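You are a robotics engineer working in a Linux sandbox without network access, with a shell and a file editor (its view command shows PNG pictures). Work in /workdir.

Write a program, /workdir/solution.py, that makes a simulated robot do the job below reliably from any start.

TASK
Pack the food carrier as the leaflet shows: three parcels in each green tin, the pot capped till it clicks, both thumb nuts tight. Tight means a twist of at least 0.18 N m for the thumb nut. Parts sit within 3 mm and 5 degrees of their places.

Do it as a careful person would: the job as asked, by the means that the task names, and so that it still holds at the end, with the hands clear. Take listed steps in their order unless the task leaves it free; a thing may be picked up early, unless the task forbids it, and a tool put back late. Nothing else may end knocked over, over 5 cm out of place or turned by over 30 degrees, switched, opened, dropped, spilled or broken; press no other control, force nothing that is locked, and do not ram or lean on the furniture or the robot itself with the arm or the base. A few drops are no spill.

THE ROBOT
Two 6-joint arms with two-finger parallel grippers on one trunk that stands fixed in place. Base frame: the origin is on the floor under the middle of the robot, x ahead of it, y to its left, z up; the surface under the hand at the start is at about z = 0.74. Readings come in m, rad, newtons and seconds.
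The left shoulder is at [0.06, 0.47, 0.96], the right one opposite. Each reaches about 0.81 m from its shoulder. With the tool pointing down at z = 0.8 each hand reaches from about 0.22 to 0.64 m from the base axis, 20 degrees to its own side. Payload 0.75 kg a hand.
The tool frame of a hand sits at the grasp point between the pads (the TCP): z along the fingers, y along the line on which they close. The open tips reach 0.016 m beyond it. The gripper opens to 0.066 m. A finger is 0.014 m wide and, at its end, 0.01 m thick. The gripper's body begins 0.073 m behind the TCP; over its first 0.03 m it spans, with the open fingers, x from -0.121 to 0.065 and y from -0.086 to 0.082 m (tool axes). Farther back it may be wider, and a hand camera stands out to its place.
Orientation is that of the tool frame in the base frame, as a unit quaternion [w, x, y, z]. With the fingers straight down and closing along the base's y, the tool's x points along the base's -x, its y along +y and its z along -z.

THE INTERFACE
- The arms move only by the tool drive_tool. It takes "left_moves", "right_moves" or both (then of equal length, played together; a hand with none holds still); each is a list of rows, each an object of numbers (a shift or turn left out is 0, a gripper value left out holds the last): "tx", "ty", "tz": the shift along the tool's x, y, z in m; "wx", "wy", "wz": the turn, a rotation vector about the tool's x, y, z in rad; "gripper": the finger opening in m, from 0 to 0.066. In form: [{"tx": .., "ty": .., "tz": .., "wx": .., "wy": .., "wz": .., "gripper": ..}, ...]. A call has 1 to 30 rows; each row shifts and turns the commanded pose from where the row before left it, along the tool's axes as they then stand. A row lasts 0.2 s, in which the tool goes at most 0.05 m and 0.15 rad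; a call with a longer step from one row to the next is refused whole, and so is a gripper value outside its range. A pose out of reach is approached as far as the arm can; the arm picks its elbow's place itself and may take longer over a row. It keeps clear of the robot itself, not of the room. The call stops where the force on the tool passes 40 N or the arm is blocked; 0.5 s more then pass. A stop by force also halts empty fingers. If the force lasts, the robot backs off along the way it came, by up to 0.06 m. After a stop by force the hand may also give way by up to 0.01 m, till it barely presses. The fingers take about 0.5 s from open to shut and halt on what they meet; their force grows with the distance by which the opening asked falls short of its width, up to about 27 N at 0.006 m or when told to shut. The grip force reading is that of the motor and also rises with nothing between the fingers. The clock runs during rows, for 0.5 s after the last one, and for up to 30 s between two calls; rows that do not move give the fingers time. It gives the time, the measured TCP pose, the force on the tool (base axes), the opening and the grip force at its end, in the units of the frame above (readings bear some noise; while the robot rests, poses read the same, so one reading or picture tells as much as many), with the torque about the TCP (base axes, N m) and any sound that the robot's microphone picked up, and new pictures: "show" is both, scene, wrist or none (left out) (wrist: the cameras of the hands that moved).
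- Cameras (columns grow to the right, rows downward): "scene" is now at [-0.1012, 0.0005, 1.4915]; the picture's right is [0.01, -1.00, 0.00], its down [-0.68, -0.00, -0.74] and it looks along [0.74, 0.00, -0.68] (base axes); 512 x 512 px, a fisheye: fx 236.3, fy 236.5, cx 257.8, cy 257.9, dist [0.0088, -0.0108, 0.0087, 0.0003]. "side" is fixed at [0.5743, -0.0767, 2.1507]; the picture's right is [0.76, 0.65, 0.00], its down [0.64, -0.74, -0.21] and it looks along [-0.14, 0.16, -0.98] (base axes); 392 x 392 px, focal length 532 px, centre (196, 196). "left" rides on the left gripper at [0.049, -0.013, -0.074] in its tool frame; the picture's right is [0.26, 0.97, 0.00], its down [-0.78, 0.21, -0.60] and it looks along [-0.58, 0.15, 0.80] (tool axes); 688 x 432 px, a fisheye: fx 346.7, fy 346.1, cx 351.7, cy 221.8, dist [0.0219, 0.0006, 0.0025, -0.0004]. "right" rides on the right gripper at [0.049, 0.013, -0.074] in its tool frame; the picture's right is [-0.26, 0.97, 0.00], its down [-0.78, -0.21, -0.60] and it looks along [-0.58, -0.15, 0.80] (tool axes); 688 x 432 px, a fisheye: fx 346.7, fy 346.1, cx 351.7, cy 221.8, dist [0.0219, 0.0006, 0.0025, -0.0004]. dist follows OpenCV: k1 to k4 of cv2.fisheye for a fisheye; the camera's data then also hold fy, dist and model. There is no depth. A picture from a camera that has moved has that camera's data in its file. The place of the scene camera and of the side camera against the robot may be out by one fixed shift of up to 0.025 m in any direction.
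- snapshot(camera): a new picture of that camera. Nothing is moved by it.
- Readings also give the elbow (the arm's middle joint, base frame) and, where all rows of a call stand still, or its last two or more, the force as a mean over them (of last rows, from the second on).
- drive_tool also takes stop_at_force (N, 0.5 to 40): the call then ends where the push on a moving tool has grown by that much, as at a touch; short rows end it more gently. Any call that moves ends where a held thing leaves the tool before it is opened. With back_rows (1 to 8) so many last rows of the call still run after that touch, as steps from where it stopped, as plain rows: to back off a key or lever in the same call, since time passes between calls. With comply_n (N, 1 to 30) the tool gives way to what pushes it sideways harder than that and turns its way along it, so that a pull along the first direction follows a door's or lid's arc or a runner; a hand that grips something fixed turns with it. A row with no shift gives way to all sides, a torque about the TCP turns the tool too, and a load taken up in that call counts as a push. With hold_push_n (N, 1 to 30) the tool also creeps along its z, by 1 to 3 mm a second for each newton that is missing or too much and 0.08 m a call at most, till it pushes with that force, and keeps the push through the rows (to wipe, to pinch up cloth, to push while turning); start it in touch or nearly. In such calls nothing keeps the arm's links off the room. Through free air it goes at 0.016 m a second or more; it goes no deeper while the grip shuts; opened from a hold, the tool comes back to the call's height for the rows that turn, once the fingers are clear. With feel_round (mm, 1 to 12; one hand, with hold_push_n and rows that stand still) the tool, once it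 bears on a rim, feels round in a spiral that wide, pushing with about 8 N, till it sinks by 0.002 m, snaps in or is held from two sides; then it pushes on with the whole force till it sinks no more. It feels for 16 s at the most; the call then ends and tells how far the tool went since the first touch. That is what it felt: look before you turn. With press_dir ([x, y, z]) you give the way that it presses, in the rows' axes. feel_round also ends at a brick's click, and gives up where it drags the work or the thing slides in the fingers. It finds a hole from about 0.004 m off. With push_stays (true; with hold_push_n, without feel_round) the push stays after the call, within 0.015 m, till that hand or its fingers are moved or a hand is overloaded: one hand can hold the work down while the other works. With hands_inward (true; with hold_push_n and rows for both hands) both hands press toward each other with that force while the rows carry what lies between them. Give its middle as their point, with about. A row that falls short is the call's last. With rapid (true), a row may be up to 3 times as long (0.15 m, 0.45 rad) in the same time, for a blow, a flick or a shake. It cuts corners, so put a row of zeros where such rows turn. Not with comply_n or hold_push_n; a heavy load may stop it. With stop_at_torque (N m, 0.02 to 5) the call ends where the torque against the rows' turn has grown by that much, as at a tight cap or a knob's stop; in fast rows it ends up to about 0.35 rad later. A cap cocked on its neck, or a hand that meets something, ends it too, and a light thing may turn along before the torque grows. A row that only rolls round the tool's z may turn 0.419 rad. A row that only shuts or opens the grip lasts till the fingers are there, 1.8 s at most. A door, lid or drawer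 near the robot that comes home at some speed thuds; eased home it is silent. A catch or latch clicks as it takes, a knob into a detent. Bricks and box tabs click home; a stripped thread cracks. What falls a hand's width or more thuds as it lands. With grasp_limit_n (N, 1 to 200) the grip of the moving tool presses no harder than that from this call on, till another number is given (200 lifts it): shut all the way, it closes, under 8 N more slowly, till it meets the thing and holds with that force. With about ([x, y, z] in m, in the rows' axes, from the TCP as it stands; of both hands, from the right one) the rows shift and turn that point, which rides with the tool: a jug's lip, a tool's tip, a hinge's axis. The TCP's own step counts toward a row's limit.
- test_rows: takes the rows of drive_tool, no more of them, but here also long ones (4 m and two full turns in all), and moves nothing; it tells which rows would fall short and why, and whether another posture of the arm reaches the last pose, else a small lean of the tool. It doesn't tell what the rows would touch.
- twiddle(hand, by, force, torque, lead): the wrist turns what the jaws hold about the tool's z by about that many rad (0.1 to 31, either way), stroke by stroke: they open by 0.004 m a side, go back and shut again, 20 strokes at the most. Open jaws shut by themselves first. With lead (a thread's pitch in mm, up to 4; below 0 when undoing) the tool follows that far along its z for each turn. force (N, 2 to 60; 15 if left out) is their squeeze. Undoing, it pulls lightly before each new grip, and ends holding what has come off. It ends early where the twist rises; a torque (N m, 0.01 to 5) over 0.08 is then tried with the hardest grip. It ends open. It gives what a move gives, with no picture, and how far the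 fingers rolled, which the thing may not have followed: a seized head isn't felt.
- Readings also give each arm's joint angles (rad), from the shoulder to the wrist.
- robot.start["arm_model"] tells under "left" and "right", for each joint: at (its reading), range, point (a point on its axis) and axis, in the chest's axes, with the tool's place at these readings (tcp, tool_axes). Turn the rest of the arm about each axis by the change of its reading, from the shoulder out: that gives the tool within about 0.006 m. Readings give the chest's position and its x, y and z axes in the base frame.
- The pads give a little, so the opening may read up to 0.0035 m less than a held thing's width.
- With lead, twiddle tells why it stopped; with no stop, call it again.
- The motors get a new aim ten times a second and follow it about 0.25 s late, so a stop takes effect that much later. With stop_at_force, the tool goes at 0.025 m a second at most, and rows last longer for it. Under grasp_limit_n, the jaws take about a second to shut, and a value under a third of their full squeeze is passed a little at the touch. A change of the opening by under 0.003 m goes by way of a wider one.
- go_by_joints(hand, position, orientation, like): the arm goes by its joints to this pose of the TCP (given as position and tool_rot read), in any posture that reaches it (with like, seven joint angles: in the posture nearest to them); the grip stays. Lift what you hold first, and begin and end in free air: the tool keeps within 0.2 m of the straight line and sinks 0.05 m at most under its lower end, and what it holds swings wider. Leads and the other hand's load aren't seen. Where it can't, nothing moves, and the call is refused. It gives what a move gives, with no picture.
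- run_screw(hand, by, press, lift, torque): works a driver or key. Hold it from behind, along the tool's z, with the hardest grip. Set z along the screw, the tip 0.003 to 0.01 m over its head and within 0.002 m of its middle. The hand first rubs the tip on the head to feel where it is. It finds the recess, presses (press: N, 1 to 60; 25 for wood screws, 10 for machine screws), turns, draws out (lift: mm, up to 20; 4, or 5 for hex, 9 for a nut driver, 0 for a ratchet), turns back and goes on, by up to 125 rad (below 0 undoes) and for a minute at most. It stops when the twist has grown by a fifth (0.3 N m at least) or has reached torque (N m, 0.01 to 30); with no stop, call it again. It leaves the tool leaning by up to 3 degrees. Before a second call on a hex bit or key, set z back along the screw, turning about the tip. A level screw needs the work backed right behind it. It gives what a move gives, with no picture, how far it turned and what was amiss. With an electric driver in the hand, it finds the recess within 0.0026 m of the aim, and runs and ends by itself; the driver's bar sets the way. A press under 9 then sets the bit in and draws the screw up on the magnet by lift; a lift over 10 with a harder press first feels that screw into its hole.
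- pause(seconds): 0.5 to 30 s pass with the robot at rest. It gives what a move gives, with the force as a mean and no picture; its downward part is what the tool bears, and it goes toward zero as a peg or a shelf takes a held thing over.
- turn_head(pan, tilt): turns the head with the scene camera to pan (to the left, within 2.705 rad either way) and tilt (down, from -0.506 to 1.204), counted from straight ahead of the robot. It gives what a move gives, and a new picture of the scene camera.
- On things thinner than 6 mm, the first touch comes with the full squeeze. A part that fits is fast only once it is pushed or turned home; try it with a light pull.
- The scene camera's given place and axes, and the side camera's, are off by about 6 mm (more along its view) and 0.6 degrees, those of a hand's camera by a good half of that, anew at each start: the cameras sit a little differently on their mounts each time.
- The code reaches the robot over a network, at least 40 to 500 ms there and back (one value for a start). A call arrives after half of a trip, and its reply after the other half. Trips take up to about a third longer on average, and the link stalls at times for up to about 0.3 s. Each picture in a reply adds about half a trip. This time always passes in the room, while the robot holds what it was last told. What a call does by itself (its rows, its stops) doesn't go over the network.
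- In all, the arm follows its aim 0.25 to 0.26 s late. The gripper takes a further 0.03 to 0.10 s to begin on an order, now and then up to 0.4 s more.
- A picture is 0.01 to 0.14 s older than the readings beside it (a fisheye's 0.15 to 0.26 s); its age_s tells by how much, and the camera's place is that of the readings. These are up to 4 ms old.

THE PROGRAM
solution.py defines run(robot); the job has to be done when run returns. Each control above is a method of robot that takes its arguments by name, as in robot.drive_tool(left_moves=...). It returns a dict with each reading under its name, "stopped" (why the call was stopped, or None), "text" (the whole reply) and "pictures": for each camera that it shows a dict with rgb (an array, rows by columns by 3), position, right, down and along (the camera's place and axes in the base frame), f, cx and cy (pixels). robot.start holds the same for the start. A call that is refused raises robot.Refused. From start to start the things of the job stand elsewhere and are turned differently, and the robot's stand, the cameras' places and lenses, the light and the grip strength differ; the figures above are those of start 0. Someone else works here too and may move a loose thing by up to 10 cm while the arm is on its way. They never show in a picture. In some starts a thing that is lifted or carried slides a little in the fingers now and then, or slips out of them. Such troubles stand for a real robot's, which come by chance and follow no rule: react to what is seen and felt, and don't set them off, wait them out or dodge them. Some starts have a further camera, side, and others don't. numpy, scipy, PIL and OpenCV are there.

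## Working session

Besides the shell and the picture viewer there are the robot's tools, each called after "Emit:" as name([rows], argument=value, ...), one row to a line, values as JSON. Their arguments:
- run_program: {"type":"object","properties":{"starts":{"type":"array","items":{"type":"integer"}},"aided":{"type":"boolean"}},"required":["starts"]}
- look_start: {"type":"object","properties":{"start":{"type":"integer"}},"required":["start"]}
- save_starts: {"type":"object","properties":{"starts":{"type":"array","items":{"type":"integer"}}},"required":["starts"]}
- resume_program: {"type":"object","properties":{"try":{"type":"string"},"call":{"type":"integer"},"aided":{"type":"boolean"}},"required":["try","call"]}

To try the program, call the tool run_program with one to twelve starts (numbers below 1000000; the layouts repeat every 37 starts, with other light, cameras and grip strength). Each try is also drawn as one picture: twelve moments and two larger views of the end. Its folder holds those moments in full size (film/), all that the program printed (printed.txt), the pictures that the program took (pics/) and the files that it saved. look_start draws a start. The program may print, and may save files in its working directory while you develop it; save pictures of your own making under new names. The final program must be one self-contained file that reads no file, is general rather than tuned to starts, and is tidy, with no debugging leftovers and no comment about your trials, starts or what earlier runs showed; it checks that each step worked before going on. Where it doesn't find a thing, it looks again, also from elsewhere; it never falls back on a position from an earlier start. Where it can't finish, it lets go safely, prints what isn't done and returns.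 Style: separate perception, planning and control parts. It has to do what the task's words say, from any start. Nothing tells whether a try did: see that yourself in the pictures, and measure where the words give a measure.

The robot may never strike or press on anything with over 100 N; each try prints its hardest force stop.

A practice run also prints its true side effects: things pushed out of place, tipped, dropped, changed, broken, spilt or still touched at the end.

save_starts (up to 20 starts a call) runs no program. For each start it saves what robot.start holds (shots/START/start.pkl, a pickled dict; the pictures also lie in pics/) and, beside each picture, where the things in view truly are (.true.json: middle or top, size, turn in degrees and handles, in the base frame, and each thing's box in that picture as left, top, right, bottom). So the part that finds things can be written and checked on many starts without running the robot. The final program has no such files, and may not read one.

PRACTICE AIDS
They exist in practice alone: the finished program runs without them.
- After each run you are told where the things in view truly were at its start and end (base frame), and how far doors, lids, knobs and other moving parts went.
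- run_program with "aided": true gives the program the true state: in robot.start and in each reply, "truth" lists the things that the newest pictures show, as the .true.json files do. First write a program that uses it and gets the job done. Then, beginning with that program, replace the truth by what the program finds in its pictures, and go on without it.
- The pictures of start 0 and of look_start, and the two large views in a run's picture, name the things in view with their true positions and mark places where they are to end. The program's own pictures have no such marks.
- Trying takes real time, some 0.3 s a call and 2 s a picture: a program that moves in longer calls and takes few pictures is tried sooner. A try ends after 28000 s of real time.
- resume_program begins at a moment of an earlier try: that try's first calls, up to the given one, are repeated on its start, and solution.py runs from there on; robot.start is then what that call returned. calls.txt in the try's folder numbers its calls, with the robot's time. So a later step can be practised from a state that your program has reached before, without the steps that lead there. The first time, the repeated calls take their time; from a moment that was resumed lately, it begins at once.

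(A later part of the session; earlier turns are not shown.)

```bash
cd /workdir; wc -l src/*; cat bx.sh; cat src/l_plan.py
```

```text
   108 src/a_head.py
    62 src/b_dims.py
   138 src/c_pictures.py
   160 src/d_outlines.py
   190 src/e_fit.py
   135 src/f_detect.py
   126 src/g_chart.py
    82 src/g_ground.py
   190 src/g_track.py
    77 src/k_chain.py
   243 src/l_plan.py
   197 src/l_room.py
   154 src/m_arm.py
   358 src/n_handle.py
    96 src/n_handle2.py
   275 src/n_job.py
  2591 total
#!/bin/bash
cd /workdir; cat src/a_head.py src/b_dims.py src/k_chain.py src/c_pictures.py src/d_outlines.py src/e_fit.py src/f_detect.py src/g_*.py $(ls src/l_*.py src/m_*.py src/n_*.py 2>/dev/null) dev/hooks.py "$@" > solution.py; python3 -c "import ast;ast.parse(open('/workdir/solution.py').read())"


# ======================================================================================
# Planning: grips, views and relays
# ======================================================================================

ANY_YAW = tuple(np.arange(0, 360, 15) * DEG)
BOTH_WAYS = (0.0, np.pi)
FINGERTIP_Z, PAD_X = 16 * MM, 3.5 * MM
FINGERTIP = np.array([6 * MM, 0, FINGERTIP_Z])


@dataclass(frozen=True)
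class Handling:
    """How a kind of part is gripped. A hold is (x, y, yaw, cost); the turns are those that leave the part the same."""
    holds: tuple
    turns: tuple
    tips: float
    opening: float
    widths: tuple
    force: float
    easy_pitch: float = 30 * DEG
    rolls: tuple = (0.0,)
    easy_roll: float = 15 * DEG
    pad_x: float = PAD_X


def wall_holds(angles):
    """On a tin's wall at these angles from the ear behind the hand, with the tool's y toward the tin's middle."""
    return tuple((*heading(ear + angle * DEG)[:2] * 64.5 * MM, ear + (angle + 90) * DEG, ((angle - 90) / 45) ** 2)
                 for angle in angles for ear in BOTH_WAYS)


def middle_holds(yaws, offsets=(0.0,)):
    return tuple((x, 0.0, yaw, (x / (14 * MM)) ** 2) for yaw in yaws for x in offsets)


TIN_HANDLING = Handling(wall_holds(range(35, 120, 10)), BOTH_WAYS, 13 * MM, 28 * MM, (1.5 * MM, 7 * MM), 200, 15 * DEG)
HANDLING = {
    GREEN_TIN: TIN_HANDLING,
    SAUCE_TIN: TIN_HANDLING,
    LID: Handling(middle_holds(BOTH_WAYS), BOTH_WAYS, 29 * MM, 34 * MM, (4 * MM, 18 * MM), 200, 25 * DEG, tuple(np.arange(-30, 31, 10) * DEG)),
    PARCEL: Handling(middle_holds(BOTH_WAYS, np.arange(-15, 16, 5) * MM), BOTH_WAYS, 6 * MM, 42 * MM, (20 * MM, 33 * MM), 15,
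                     rolls=(-12 * DEG, 0.0, 12 * DEG), easy_roll=7 * DEG),
    POT: Handling(middle_holds(ANY_YAW), ANY_YAW, 11 * MM, 64 * MM, (38 * MM, 51 * MM), 15, 20 * DEG),
    CAP: Handling(middle_holds(ANY_YAW), ANY_YAW, 1.2 * MM, 66 * MM, (49 * MM, 58 * MM), 200, 15 * DEG),
    NUT: Handling(middle_holds(ANY_YAW), ANY_YAW, 6 * MM, 42 * MM, (20 * MM, 28 * MM), 20, pad_x=1 * MM),
}


@functools.cache
def grips_of(kind):
    """The tool's poses on a part, in the part's axes, and the cost of each."""
    way, grips, costs = HANDLING[kind], [], []
    tips = np.array(list(itertools.product((-2 * MM, 9 * MM), (-way.opening / 2, way.opening / 2), [FINGERTIP_Z])))
    for (x, y, yaw, cost), pitch, roll in itertools.product(way.holds, np.arange(-35, 51, 5) * DEG, way.rolls):
        tool = pose(rotation=turn(heading(yaw) * roll)) @ tool_down((0, 0, 0), yaw, pitch)
        pad, heights = apply(tool, (way.pad_x, 0, FINGERTIP_Z - 4 * MM)), apply(tool, tips)[:, 2]
        grips.append(shifted(tool, (x - pad[0], y - pad[1], max(way.tips - heights.mean(), min(way.tips, 2.5 * MM) - heights.min()))))
        costs.append(cost + (pitch / way.easy_pitch) ** 2 + (roll / way.easy_roll) ** 2)
    return np.array(grips), np.array(costs)


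def cramping(point):
    """A cost for lying so near the robot's platform that the hand has little room."""
    return max(0.0, (PLATFORM_FRONT_X + 90 * MM - point[0]) / (10 * MM)) ** 2


# Grips round the middle of a nut from all sides, which let the wrist turn it over about the closing line.
TURNING_GRIPS = np.array([tool_down(NUT_MIDDLE, yaw, pitch) @ pose((-PAD_X, 0, 3 * MM - FINGERTIP_Z))
                          for yaw in BOTH_WAYS for pitch in np.arange(-150, 151, 5) * DEG])


def leaning(tools):
    """A cost for a hand's pitch, which is infinite where its body would come too near the table."""
    pitch = np.arctan2(-tools[..., 2, 0], -tools[..., 2, 2])
    return np.where((pitch > -41 * DEG) & (pitch < 51 * DEG), (pitch / (30 * DEG)) ** 2, np.inf)


@dataclass
class Transfer:
    """Which arm takes a thing with which grip, and where the thing is to go."""
    cost: float
    arm: str
    grip: np.ndarray
    goal: np.ndarray
    is_relay: bool = False


def by_cost(transfers):
    return sorted((transfer for transfer in transfers if np.isfinite(transfer.cost)), key=lambda transfer: transfer.cost)


class Planner:
    """Chooses grips, spots to pass things on, and camera poses."""

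    RELAY_COST, AWKWARD_COST, MOST_POSES = 3.0, 6.0, 2400

    def __init__(self, cameras):
        self.cameras = cameras
        self.reaches = {name: Reach(camera.chain) for name, camera in cameras.items()}

    def hidden_ear(self, grips):
        """For each grip on a tin, by how many pixels the ear behind the hand lies outside the left camera's picture."""
        camera = self.cameras['left']
        ears = np.array([apply(inverse(grip @ camera.mount.pose), (np.sign(grip[0, 0]) * S.rod_x, 0, S.ear_z)) for grip in grips])
        pixels = camera.lens.pixels(ears)
        return np.maximum(20 - pixels, pixels + 20 - camera.lens.size).max(1).clip(0)

    def strain(self, name, tools):
        """The strain at these poses and a little above them."""
        reach = self.reaches[name]
        return np.maximum(reach.strain(tools), reach.strain(tools + pose(UP * 60 * MM) - np.eye(4)))

    def with_crowding(self, name, tools, costs, room, opening, beyond=2.0):
        """Adds a cost for coming near obstacles. Poses that cost so much more than the best one are ruled out."""
        total, order = np.full(len(tools), np.inf), np.argsort(costs)
        order = order[np.isfinite(costs[order])]
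        if len(order) > self.MOST_POSES:
            order = order[(np.arange(self.MOST_POSES) ** (np.log(len(order)) / np.log(self.MOST_POSES))).astype(int)]
        for first in range(0, len(order), 200):
            chosen = order[first:first + 200]
            if costs[chosen[0]] > total.min() + beyond:
                break
            gaps = room.gaps(points_of(self.reaches[name], tools[chosen], hand_points(name, opening)))
            total[chosen] = costs[chosen] + np.where(gaps > 0, 8 * np.exp(-gaps / (4 * MM)), 20 - gaps / MM)
        return total

    def cheapest(self, tools, costs, room, opening):
        """For each row of the left tool's poses, the cost and the index of the one that is best, crowding included."""
        rows, best = np.arange(len(tools))[:, None], np.argsort(costs, 1)[:, :3]
        totals = self.with_crowding('left', tools[rows, best].reshape(-1, 4, 4), costs[rows, best].ravel(), room, opening, np.inf).reshape(best.shape)
        return totals.min(1), best[rows[:, 0], totals.argmin(1)]

    def placings(self, kind, goals, room, opening, steepest):
        """For each grip of the left hand, the cost of the best way to put a part at one of these goals, and that goal."""
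        grips, costs = grips_of(kind)
        if kind in TINS:
            costs = costs + (self.hidden_ear(grips) / (60 if kind is GREEN_TIN else 4)) ** 2
        tools, costs = goals @ grips[:, None], np.where(np.arccos(-grips[:, 2, 2].clip(-1, 1)) < steepest, costs, np.inf)
        totals, best = self.cheapest(tools, costs[:, None] + self.strain('left', tools), room, opening)
        return totals, goals[best]

    def transfers(self, thing, placings, room, spots):
        """Ways to bring a thing to its goal or nearer to it, the best first."""
        way, (grips, costs), (placing_costs, goals) = HANDLING[thing.kind], grips_of(thing.kind), placings
        tools = thing.pose @ grips
        direct = self.with_crowding('left', tools, self.strain('left', tools) + placing_costs, room, way.opening)
        found = [Transfer(direct[k], 'left', grips[k], goals[k]) for k in np.argsort(direct)[:12]]
        if direct.min() > self.RELAY_COST + placing_costs.min():
            rests, onward = self.rests(thing, spots, placing_costs, room)
            for name in self.reaches:
                picks = self.with_crowding(name, tools, self.strain(name, tools) + costs, room, way.opening)
                chosen = np.argsort(picks)[:80]
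                pairs = (rests[:, None] @ grips[chosen]).reshape(-1, 4, 4)
                totals = self.strain(name, pairs) + (onward[:, None] + picks[chosen] + self.RELAY_COST).ravel()
                totals = self.with_crowding(name, pairs, totals, room, way.opening)
                found += [Transfer(totals[k], name, grips[chosen[k % len(chosen)]], rests[k // len(chosen)], True) for k in np.argsort(totals)[:240:24]]
        return by_cost(found)

    def rests(self, thing, spots, placing_costs, room):
        """Poses in which a thing could wait for the left hand, and what it would cost from each."""
        left = self.reaches['left'].shoulder
        spots = spots[flat_distance(spots, left) < flat_distance(thing.position, left) + 20 * MM]
        spots = spots[np.argsort(flat_distance(spots, thing.position) + 8 * np.maximum(flat_distance(spots, left) - 0.52, 0))]
        spots = np.vstack([spots[:60:3], spots[np.argsort(flat_distance(spots, thing.position) + flat_distance(spots, self.reaches['right'].shoulder)
                                                          + 2.5 * flat_distance(spots, left).clip(0.52))][:120:4]])
        rests = np.array([upright(*spot, yaw_of(thing.pose) + yaw) for spot in spots for yaw in np.arange(0, 360, 30) * DEG]).reshape(-1, 4, 4)
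        usable = np.argsort(placing_costs)[:60]
        tools = rests[:, None] @ grips_of(thing.kind)[0][usable]
        onward = self.cheapest(tools, self.strain('left', tools) + placing_costs[usable], room, HANDLING[thing.kind].opening)[0]
        return rests, np.minimum(onward, placing_costs.min() + 8 + 60 * (flat_distance(rests[:, :3, 3], left) - 0.5).clip(0))

    def turnings(self, nut, room, spots):
        """Ways to set a toppled nut down upright, or else on its side and handy for that, the best first."""
        def effort(name, poses):
            return self.strain(name, poses[:, None] @ TURNING_GRIPS) + leaning(poses[:, None] @ TURNING_GRIPS)

        opening, spins = HANDLING[NUT].opening, np.array([upright(0, 0, 0, yaw) for yaw in (ANY_YAW if nut.pose[2, 2] < -0.7 else [0])])
        spots = spots[np.argsort(flat_distance(spots, nut.position))][:600:20]
        places = np.array([upright(*spot, yaw) for spot in spots for yaw in ANY_YAW[::2]]).reshape(-1, 4, 4)
        onward = np.min([effort(name, places @ LYING)[:, np.isfinite(leaning(TURNING_GRIPS))].min(1) for name in self.reaches], 0)
        rests, onward = np.vstack([places, places @ LYING]), np.r_[np.zeros(len(places)), onward + 10]
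        found = []
        for name in self.reaches:
            tools = (nut.pose @ spins[:, None] @ TURNING_GRIPS).reshape(-1, 4, 4)
            picks = self.with_crowding(name, tools, effort(name, nut.pose @ spins).ravel(), room, opening, np.inf).reshape(len(spins), -1)
            totals = effort(name, rests) + picks.min(0) + (onward + flat_distance(rests[:, :3, 3], nut.position) / 0.1)[:, None]
            totals = self.with_crowding(name, (rests[:, None] @ TURNING_GRIPS).reshape(-1, 4, 4), totals.ravel(), room, opening)
            for k in np.argsort(totals)[:60:6]:
                rest, grip = divmod(k, len(TURNING_GRIPS))
                spin = spins[picks[:, grip].argmin()]
                found.append(Transfer(totals[k], name, spin @ TURNING_GRIPS[grip], rests[rest] @ inverse(spin), True))
        return by_cost(found)

    def resting_place(self, name, thing, grip, room, spots):
        """Where a held thing can best be set down."""
        spots = spots[np.argsort(flat_distance(spots, thing.position))][:300:3]
        way_up = pose(UP * 12 * MM, thing.pose[:3, :3]) @ pose(-NUT_MIDDLE) if is_toppled(thing) else pose()
        rests = np.array([upright(*spot, yaw) @ way_up for spot in spots for yaw in ANY_YAW[::2]]).reshape(-1, 4, 4)
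        costs = self.strain(name, rests @ grip) + flat_distance(rests[:, :3, 3], thing.position) / 0.1
        costs = self.with_crowding(name, rests @ grip, costs, room, HANDLING[thing.kind].opening)
        return rests[costs.argmin()]

    def touch(self, name, point, room):
        """The cost and the pose of the best way to put a hand's shut fingertips on a point from above."""
        outward = self.reaches[name].outward(point)
        angles = np.array(list(itertools.product(np.arange(-90, 91, 15), np.arange(-25, 46, 5)))) * DEG
        tools = np.array([tool_down(point, outward + swing, pitch) @ pose(-FINGERTIP) for swing, pitch in angles])
        costs = self.strain(name, tools) + (angles[:, 0] / (60 * DEG)) ** 2 + (angles[:, 1] / (20 * DEG)) ** 2
        costs = self.with_crowding(name, tools, costs, room, 0.0)
        return costs.min(), tools[costs.argmin()]

    def grip_cost(self, name, kind, placed):
        grips, costs = grips_of(kind)
        return (self.strain(name, placed @ grips) + costs).min() + cramping(placed[:3, 3])

    def is_awkward(self, thing):
        return min(self.grip_cost(name, thing.kind, thing.pose) for name in self.reaches) > self.AWKWARD_COST

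    def pull(self, thing, room, ground):
        """The arm that can slide a thing to where it is easier to grip, and the shift; None if there is no such way."""
        best = np.inf, None
        for name, reach in self.reaches.items() if thing.kind in (PARCEL, CAP, NUT) else ():
            effort = self.touch(name, thing.position + UP * thing.kind.height, room)[0]
            direction = 0.0 if cramping(thing.position) else reach.outward(thing.position) + np.pi
            for swing, length in itertools.product(np.arange(-45, 46, 15) * DEG, np.arange(40, 181, 20) * MM):
                shift = length * heading(direction + swing)
                core, way = (apply(thing.pose, foot_points(thing.kind) * size) + shift * np.linspace(0.2, 1, 12)[:, None, None] for size in (0.7, 1))
                if np.isfinite(effort) and ground.is_flat(core).all() and room.gaps(way + UP * 2 * MM).min() > 3 * MM:
                    cost = effort + length / 0.05 + min(20, self.grip_cost(name, thing.kind, shifted(thing.pose, shift)))
                    best = min(best, (cost, (name, shift)), key=lambda entry: entry[0])
        return best[1]

    def views(self, name, room, point, distance, yaw, aside=18 * DEG):
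        """A few poses from which a hand's camera sees a point from this distance and about along this yaw, the best first."""
        sight = self.cameras[name].mount.pose[:3, 3] * (1, 0.5, 1) + distance * np.array([-np.sin(aside), 0, np.cos(aside)])
        angles = np.array(list(itertools.product(np.arange(-180, 180, 15), np.arange(-15, 51, 5)))) * DEG
        tools = np.array([tool_down(point, yaw + swing, pitch) @ pose(-sight) for swing, pitch in angles])
        costs = self.reaches[name].strain(tools) + (angles[:, 0] / (50 * DEG)) ** 2 + (angles[:, 1] / (20 * DEG) + 0.5) ** 2
        gaps = room.gaps(points_of(self.reaches[name], tools, hand_points(name, WIDEST_OPENING)))
        costs += np.where((gaps > 15 * MM) & (tools[:, 2, 3] > TABLE_Z + 50 * MM), 0, np.inf)
        return [tools[k] for k in np.argsort(costs)[:40:10] if np.isfinite(costs[k])]
```

```bash
cd /workdir; cat src/l_room.py src/m_arm.py
```

```text
# ======================================================================================
# Planning: what an arm reaches, and what it has to keep clear of
# ======================================================================================

class Reach:
    """Which tool poses suit an arm. Its methods take stacks of poses."""

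    def __init__(self, chain):
        self.chain = chain
        shoulder, elbow, wrist = chain.points[[1, 2, 4]]
        self.upper, self.fore, self.hand = np.linalg.norm([elbow - shoulder, wrist - elbow, chain.tool[:3, 3] - wrist], axis=1)
        self.longest = 0.977 * (self.upper + self.fore)

    @property
    def shoulder(self):
        return self.chain.base.pose[:3, 3]

    def outward(self, point):
        return np.arctan2(*(point - self.shoulder)[1::-1])

    def wrists(self, tools):
        """Where the wrist is, seen from the shoulder."""
        return tools[..., :3, 3] - self.hand * tools[..., :3, 2] - self.shoulder

    def forearms(self, tools):
        wrists = self.wrists(tools)
        span = np.linalg.norm(wrists, axis=-1, keepdims=True)
        dip = np.arccos(np.clip((span ** 2 + self.fore ** 2 - self.upper ** 2) / (2 * span * self.fore), -1, 1)) - np.arcsin(wrists[..., 2:] / span)
        return unit(wrists * (1, 1, 0)) * np.cos(dip) - UP * np.sin(dip)

    def wrist_angles(self, tools):
        """The forearm's roll, the wrist's bend and the hand's twist."""
        forearms, fingers, closing = self.forearms(tools), tools[..., :3, 2], tools[..., :3, 1]
        hinge = unit(np.cross(forearms, fingers))
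        roll, bend = np.arccos(np.clip([dot(hinge, unit(np.cross(UP, forearms))), dot(forearms, fingers)], -1, 1))
        return roll, bend, np.arctan2(dot(np.cross(closing, hinge), fingers), dot(closing, hinge))

    def strain(self, tools):
        """A cost that rises toward each of the arm's limits and is infinite beyond them."""
        wrists, (roll, bend, twist) = self.wrists(tools), self.wrist_angles(tools)
        ranges = [(np.linalg.norm(wrists, axis=-1), 0.5, self.longest), (flat_distance(wrists, 0), 0.34, 0.19), (roll, 0, 75 * DEG),
                  (bend, 45 * DEG, 14 * DEG), (bend, 95 * DEG, 116 * DEG), (np.abs(twist), 90 * DEG, 160 * DEG)]
        shares = np.maximum([(value - easy) / (limit - easy) for value, easy, limit in ranges], 0)
        return np.where(shares.max(0) < 1, 2 * (shares ** 4).sum(0), np.inf)

    def bearings(self, tool):
        """The wrist's bearing from the shoulder, and the hand's yaw counted so that it never winds past the wrist's stops."""
        x, y, _ = self.wrists(tool)
        rough = np.arctan2(y, x) + self.wrist_angles(tool)[2]
        return np.arctan2(y, x), rough + wrapped(np.arctan2(-tool[0, 1], tool[1, 1]) - rough)

    def sweep(self, start, goal):
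        """Poses from one to the other, on an arc round the shoulder and at the start's height."""
        (bearing, yaw), (last_bearing, last_yaw) = self.bearings(start), self.bearings(goal)
        radius, last_radius = flat_distance(self.wrists(np.array([start, goal])), 0)
        rest = rotvec_of(turn(UP * (yaw - last_yaw)) @ goal[:3, :3] @ start[:3, :3].T)
        count = 2 + int(max(flat_distance(start[:3, 3], goal[:3, 3]) / 0.015, abs(last_yaw - yaw) / 0.1, np.linalg.norm(rest) / 0.1))
        tools = []
        for share in np.linspace(0, 1, count):
            rotation = turn(UP * (last_yaw - yaw) * share) @ turn(rest * share) @ start[:3, :3]
            wrist = self.shoulder + heading(bearing + (last_bearing - bearing) * share) * (radius + (last_radius - radius) * share)
            tools.append(at_height(pose(wrist + self.hand * rotation[:, 2], rotation), start[2, 3]))
        return np.array(tools)

    def drawn_in(self, tools):
        """These poses, each drawn toward the shoulder as far as is needed to reach it."""
        wrists, tools = self.wrists(tools), tools.copy()
        beyond = flat_distance(wrists, 0) - np.sqrt((self.longest + 3 * MM) ** 2 - wrists[:, 2] ** 2)
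        tools[:, :3, 3] -= unit(wrists * (1, 1, 0)) * np.maximum(beyond, 0)[:, None]
        return tools


def slab(z, x_from, x_to, y_from, y_to):
    """Points that fill a level rectangle; it is given in mm."""
    x, y = (np.linspace(a, b, 1 + int(np.ceil(abs(b - a) / 7))) for a, b in ((x_from, x_to), (y_from, y_to)))
    return np.array(list(itertools.product(x, y, [z]))) * MM


@functools.cache
def hand_points(name, opening):
    """Points on those faces of a hand that can meet something below it, in the tool's axes."""
    sections = [(16, -3, 10, 10), (6, -5, 11, 10), (-6, -9, 13, 11), (-20, -14, 17, 17), (-40, -24, 26, 24), (-60, -30, 30, 28)]
    finger = np.vstack([slab(z, a, b, 0, thickness) for z, a, b, thickness in sections]) + (0, opening / 2, 0)
    lens = -13 if name == 'left' else 13
    rail = [slab(-73, -24, 24, -84, 84), *(slab(z, side * x, side * x, -84, 84) for z, x in ((-79, 28), (-86, 31), (-93, 34), (-98, 38)) for side in (-1, 1))]
    camera = [slab(-68, 42, 65, lens - 14, lens + 14), slab(-85, 30, 65, lens - 20, lens + 20), slab(-120, 45, 65, -35, 35)]
    box = [slab(-90, -105, -95, -25, 25), slab(-96, -88, -88, -25, 25), slab(-98, -81, -45, -25, 25), slab(-108, -120, -112, -25, 25)]
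    return np.vstack([finger, finger * (1, -1, 1), *rail, *camera, *box])


@dataclass(frozen=True)
class Solid:
    """An upright box with round edges, or a ring, as a part of a thing."""
    radius: float
    top: float
    x: float = 0.0
    y: float = 0.0
    half_x: float = 0.0
    half_y: float = 0.0
    hollow: float = -1.0

    def gaps(self, points):
        x, y, z = points.T
        along, across = np.maximum(np.abs(x - self.x) - self.half_x, 0), np.maximum(np.abs(y - self.y) - self.half_y, 0)
        distance = np.sqrt(along ** 2 + across ** 2)
        return np.maximum(np.maximum(distance - self.radius, self.hollow - distance), z - self.top)


def at_both_rods(radius, top):
    return [Solid(radius, top, side * S.rod_x) for side in (-1, 1)]


TIN_SOLIDS = [Solid(67 * MM, 38 * MM), *at_both_rods(S.ear_r, S.ear_z)]
TIN_FROM_INSIDE = [Solid(85 * MM, 38 * MM, hollow=66 * MM)]
SOLIDS = {
    FRAME: [Solid(S.plate_r, S.plate_z), *at_both_rods(13 * MM, S.plate_z), *at_both_rods(5 * MM, S.rod_z)],
    GREEN_TIN: TIN_SOLIDS,
    SAUCE_TIN: TIN_SOLIDS,
    LID: [Solid(67 * MM, 14 * MM), Solid(7 * MM, 44 * MM, half_x=36 * MM), *at_both_rods(S.ear_r, S.lid_ear_z)],
    PARCEL: [Solid(2 * MM, 17 * MM, half_x=31 * MM, half_y=12.5 * MM)],
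    POT: [Solid(S.pot_r, 26 * MM)],
    CAP: [Solid(S.cap_r, 10 * MM)],
    NUT: [Solid(S.nut_r, 16 * MM)],
}


@functools.cache
def foot_points(kind):
    """Points that fill a part's underside."""
    grid = slab(0, -88, 88, -66, 66) if kind in ROUND_PARTS else slab(0, -33, 33, -33, 33)
    return grid[np.min([solid.gaps(grid) for solid in SOLIDS[kind]], 0) < 4 * MM]


class Room:
    """The obstacles on the table, for a hand that works at the focus."""

    AMPLE = 27 * MM

    def __init__(self, ground, things, focus=None):
        self.leaflet, self.bodies = ground and ground.leaflet, []
        for thing in things:
            inside = focus is not None and thing.kind in TINS and flat_distance(focus, thing.position) < 55 * MM
            self.bodies.append((thing.pose, TIN_FROM_INSIDE if inside else SOLIDS[thing.kind]))
        if ground:
            (x, y), top = TRAY_HALF_SIZE - 3 * MM, TRAY_RIM_Z - TABLE_Z
            self.bodies.append((ground.tray, [rim for side in (-1, 1) for rim in (
                Solid(3 * MM, top, x=side * x, half_y=y), Solid(3 * MM, top, y=side * y, half_x=x))]))

    def gaps(self, points):
        """How far each row of points stays from all obstacles."""
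        flat = points.reshape(-1, 3)
        (x, y, z), gaps = flat.T.astype(np.float32), np.full(len(flat), self.AMPLE)
        for placed, solids in self.bodies:
            extent = max(np.hypot(abs(s.x) + s.half_x, abs(s.y) + s.half_y) + s.radius for s in solids) + self.AMPLE
            near = np.flatnonzero(z < float(placed[2, 3] + max(s.top for s in solids) + self.AMPLE))
            near = near[(x[near] - placed[0, 3]) ** 2 + (y[near] - placed[1, 3]) ** 2 < extent ** 2]
            local = apply(inverse(placed), flat[near])
            gaps[near] = np.min([gaps[near]] + [solid.gaps(local) for solid in solids], 0)
        gaps = np.minimum(gaps, np.maximum(x - PLATFORM_FRONT_X, z - PLATFORM_TOP_Z))
        if self.leaflet is not None:
            x, y, z = apply(inverse(self.leaflet), flat).T
            sides = z * np.sin(LEAFLET_LEAN) - x * np.cos(LEAFLET_LEAN), np.abs(y) - LEAFLET_HALF_WIDTH, z - LEAFLET_HEIGHT
            gaps = np.minimum(gaps, np.max(sides, 0))
        return gaps.reshape(points.shape[:-1]).min(-1)


def points_of(reach, tools, body):
    """Where the points of a body that rides on the tool are at each of these poses, with those of the forearm's underside."""
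    forearms = reach.forearms(tools)[:, None]
    side = unit(np.cross(UP, forearms))
    axis = reach.shoulder + reach.wrists(tools)[:, None] - forearms * np.linspace(0, 0.2, 11)[:, None]
    forearm = [axis + np.cross(side, forearms) * 35 * MM + side * offset for offset in (-25 * MM, 0, 25 * MM)]
    return np.concatenate([body @ np.swapaxes(tools[:, :3, :3], 1, 2) + tools[:, None, :3, 3], *forearm], 1)


def route(reach, room, body, start, goal, low, margin=25 * MM):
    """The legs from one pose to another: up, across and down. A low route stays no higher than is needed."""
    tools = reach.sweep(start, goal)
    heights = np.full(len(tools), min(start[2, 3], goal[2, 3]))
    heights[[0, -1]] = start[2, 3], goal[2, 3] + 12 * MM
    if not low:
        climb = 15 * MM * np.arange(len(tools))
        heights = np.minimum(heights.max(), np.minimum(heights[0] + climb, heights[-1] + climb[::-1]))
        heights[[0, -1]] = start[2, 3], goal[2, 3] + 12 * MM
    for _ in range(30):
        tools[:, 2, 3] = heights
        short = room.gaps(points_of(reach, reach.drawn_in(tools), body)) < margin
        if not short.any():
            break
        heights += short * 10 * MM
    heights = np.minimum(np.maximum.accumulate(heights), np.maximum.accumulate(heights[::-1])[::-1])
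    ahead = np.abs(np.arange(len(tools))[:, None] - np.arange(len(tools)))
    tools[:, 2, 3] = (heights - 15 * MM * np.maximum(ahead - 2, 0)).max(1)
    tools = reach.drawn_in(tools)
    return [[tools[0]], list(tools[1:]), [goal]]


# ======================================================================================
# Control: moving an arm
# ======================================================================================

class Trouble(Exception):
    """A step did not go as planned."""


class Missing(Exception):
    """A part is nowhere to be seen."""


class Arm:
    """Moves one arm along true poses of its tool, and keeps what it last reported."""

    ROW_KEYS = ('tx', 'ty', 'tz', 'wx', 'wy', 'wz')
    ROW_SHIFT, ROW_TURN, MOST_ROWS = 28 * MM, 0.09, 30
    EASING = (0.57, 0.86, 1.0)

    def __init__(self, robot, name):
        start = robot.start
        self.robot, self.name, self.clicks = robot, name, 0
        chest = pose(start['chest position'], Rotation.from_matrix(np.array(start['chest axes']).T).as_matrix())
        self.chain = Chain(start['arm_model'][name], chest)
        self._read(start)
        self.camera = HandCamera(self.chain, start['pictures'][name], self.joints)
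        self.aim, self.lead = self.joints, np.zeros(6)

    def _read(self, reply):
        joints = np.array(reply[f'{self.name}_joint angles'])[self.chain.used]
        tool, jacobian = self.chain.forward(joints)
        self.joints = joints + np.linalg.pinv(jacobian[:3]) @ (reply[f'{self.name}_position'] - tool[:3, 3])
        self.opening, self.squeeze = reply[f'{self.name}_grip_width'], reply[f'{self.name}_finger_force']
        self.stopped = reply.get('stopped') or ('fell short' if 'hand out of reach' in reply.get('text', '') else None)
        self.clicks += any(sound in str(reply.get('heard')) for sound in ('snap', 'click'))
        self.bearing = reply[f'{self.name}_force'][2]
        self.twist = -dot(np.array(reply[f'{self.name}_wrist_torque']), tool[:3, 2])
        self.force, self.text = np.array(reply[f'{self.name}_force']), reply.get('text', '')  #dev

    @property
    def pose(self):
        return self.chain.true_forward(self.joints)[0]

    @property
    def aimed(self):
        return self.chain.true_forward(self.aim)[0]

    def rebase(self):
        """From now on, moves are counted from where the tool has got to."""
        self.aim = self.joints

    def _span(self, step):
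        """How many rows a step takes at the full pace."""
        return max(np.linalg.norm(step[:3]) / self.ROW_SHIFT, np.linalg.norm(step[3:]) / self.ROW_TURN, 1e-6)

    def _spaced(self, leg, pace):
        """The poses of a leg, one a row, with a gentle start and stop."""
        steps = [difference(b, a) for a, b in zip(leg, leg[1:])]
        way = np.r_[0, np.cumsum([self._span(step) for step in steps])]
        shares = np.linspace(0, 1, int(np.ceil(way[-1] / pace)) + 1)[1:]
        places = np.interp(way[-1] * shares * (0.3 + 0.7 * shares * (3 - 2 * shares)), way, np.arange(len(leg)))
        return [nudged(leg[k], steps[k] * (place - k)) for place in places for k in [min(int(place), len(steps) - 1)]]

    def _command(self, joints, lead):
        """The pose to ask for. Friction makes each joint trail, the shoulder more the farther the arm reaches."""
        reach = flat_distance(self.chain.forward(joints)[0][:3, 3], self.chain.shoulder)
        return self.chain.forward(joints + lead * np.array([0.1, 0.1 + 1.35 * reach, 0.4, 0.08, 0.2, 0.12]) * DEG)[0]

    def _commands(self, legs, pace):
        """The poses to ask for along these legs, each a list of poses, and the aim and lead that they leave."""
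        aim, lead, tool = self.aim, self.lead, self.aimed
        commands = [self._command(aim, lead)]
        for leg in legs:
            for tool in self._spaced([tool, *leg], pace):
                joints = self.chain.solve(tool, aim)
                if joints is None or np.abs(joints - aim).max() > 0.45:
                    raise Trouble(f'the {self.name} arm has no smooth way there')
                aim, lead = joints, np.clip(lead + (joints - aim) / (0.05 * DEG), -1, 1)
                last = commands[-1]
                step = difference(self._command(aim, lead), last)
                count = int(np.ceil(self._span(step) / (1.4 * pace)))
                commands += [nudged(last, step * share) for share in np.linspace(0, 1, count + 1)[1:]]
        step = difference(commands[-1], commands[-2])
        commands[-1:] = [nudged(commands[-2], step * share) for share in self.EASING]
        return commands, aim, lead

    def _rows(self, commands):
        steps = [inverse(a) @ b for a, b in zip(commands, commands[1:])]
        return [dict(zip(self.ROW_KEYS, map(float, np.r_[step[:3, 3], rotvec_of(step)]))) for step in steps]

    def reaches(self, *legs):
        """Whether the robot says that it can follow these legs."""
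        try:
            commands = self._commands(legs, 1.0)[0]
            picks = np.unique(np.rint(np.linspace(0, len(commands) - 1, self.MOST_ROWS + 1)).astype(int))
            reply = self.robot.test_rows(**{f'{self.name}_moves': self._rows([commands[k] for k in picks])})
        except (Trouble, self.robot.Refused):
            return False
        note('test', reply['text'][:300] if 'every row is in reach' not in reply['text'] else 'ok')  #dev
        return 'every row is in reach' in reply['text']

    def _drive(self, rows, **options):
        for first in range(0, len(rows), self.MOST_ROWS):
            try:
                self._read(self.robot.drive_tool(**{f'{self.name}_moves': rows[first:first + self.MOST_ROWS]}, **options))
            except self.robot.Refused as refusal:
                self.stopped = f'was refused: {refusal}'
            note_move(self)  #dev
            if self.stopped:
                self.rebase()
                break

    def follow(self, *legs, pace=1.0, opening=None, **options):
        commands, self.aim, self.lead = self._commands(legs, pace)
        rows = self._rows(commands)
        if opening is not None:
            rows[0]['gripper'] = opening
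        self._drive(rows + [{}], **options)

    def move(self, *goals, **options):
        self.follow(*([goal] for goal in goals), **options)

    def trim(self, shift):
        """Shifts the pose that is asked for, with no regard to friction."""
        self._drive([dict(zip(self.ROW_KEYS, map(float, shift @ self.pose[:3, :3])))])

    def relax(self):
        """Takes back what was asked for on account of friction, so that the joints do not creep on."""
        commands, self.lead = [self._command(self.aim, lead) for lead in (self.lead, np.zeros(6))], np.zeros(6)
        self._drive(self._rows(commands))
        self.rebase()

    def roll_to(self, angle, step=0.4, **options):
        """Turns the last joint alone."""
        count = int(np.ceil(abs(self.aim[5] - angle) / step))
        rows = [{'wz': float(self.aim[5] - angle) / count} for _ in range(count)]
        self.aim = np.r_[self.aim[:5], angle]
        self._drive(rows + [{}], **options)

    def hold_still(self):
        """Takes new readings at rest, and counts further moves from there."""
        self._drive([{}])
        self.rebase()

    def grip(self, opening, **options):
        self._drive([{'gripper': opening}, {}], **options)

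    def look(self):
        rgb = self.robot.snapshot(camera=self.name)['pictures'][self.name]['rgb']
        picture = Picture(self.camera, rgb, self.joints, self.opening)
        note_picture(picture)  #dev
        return picture
```

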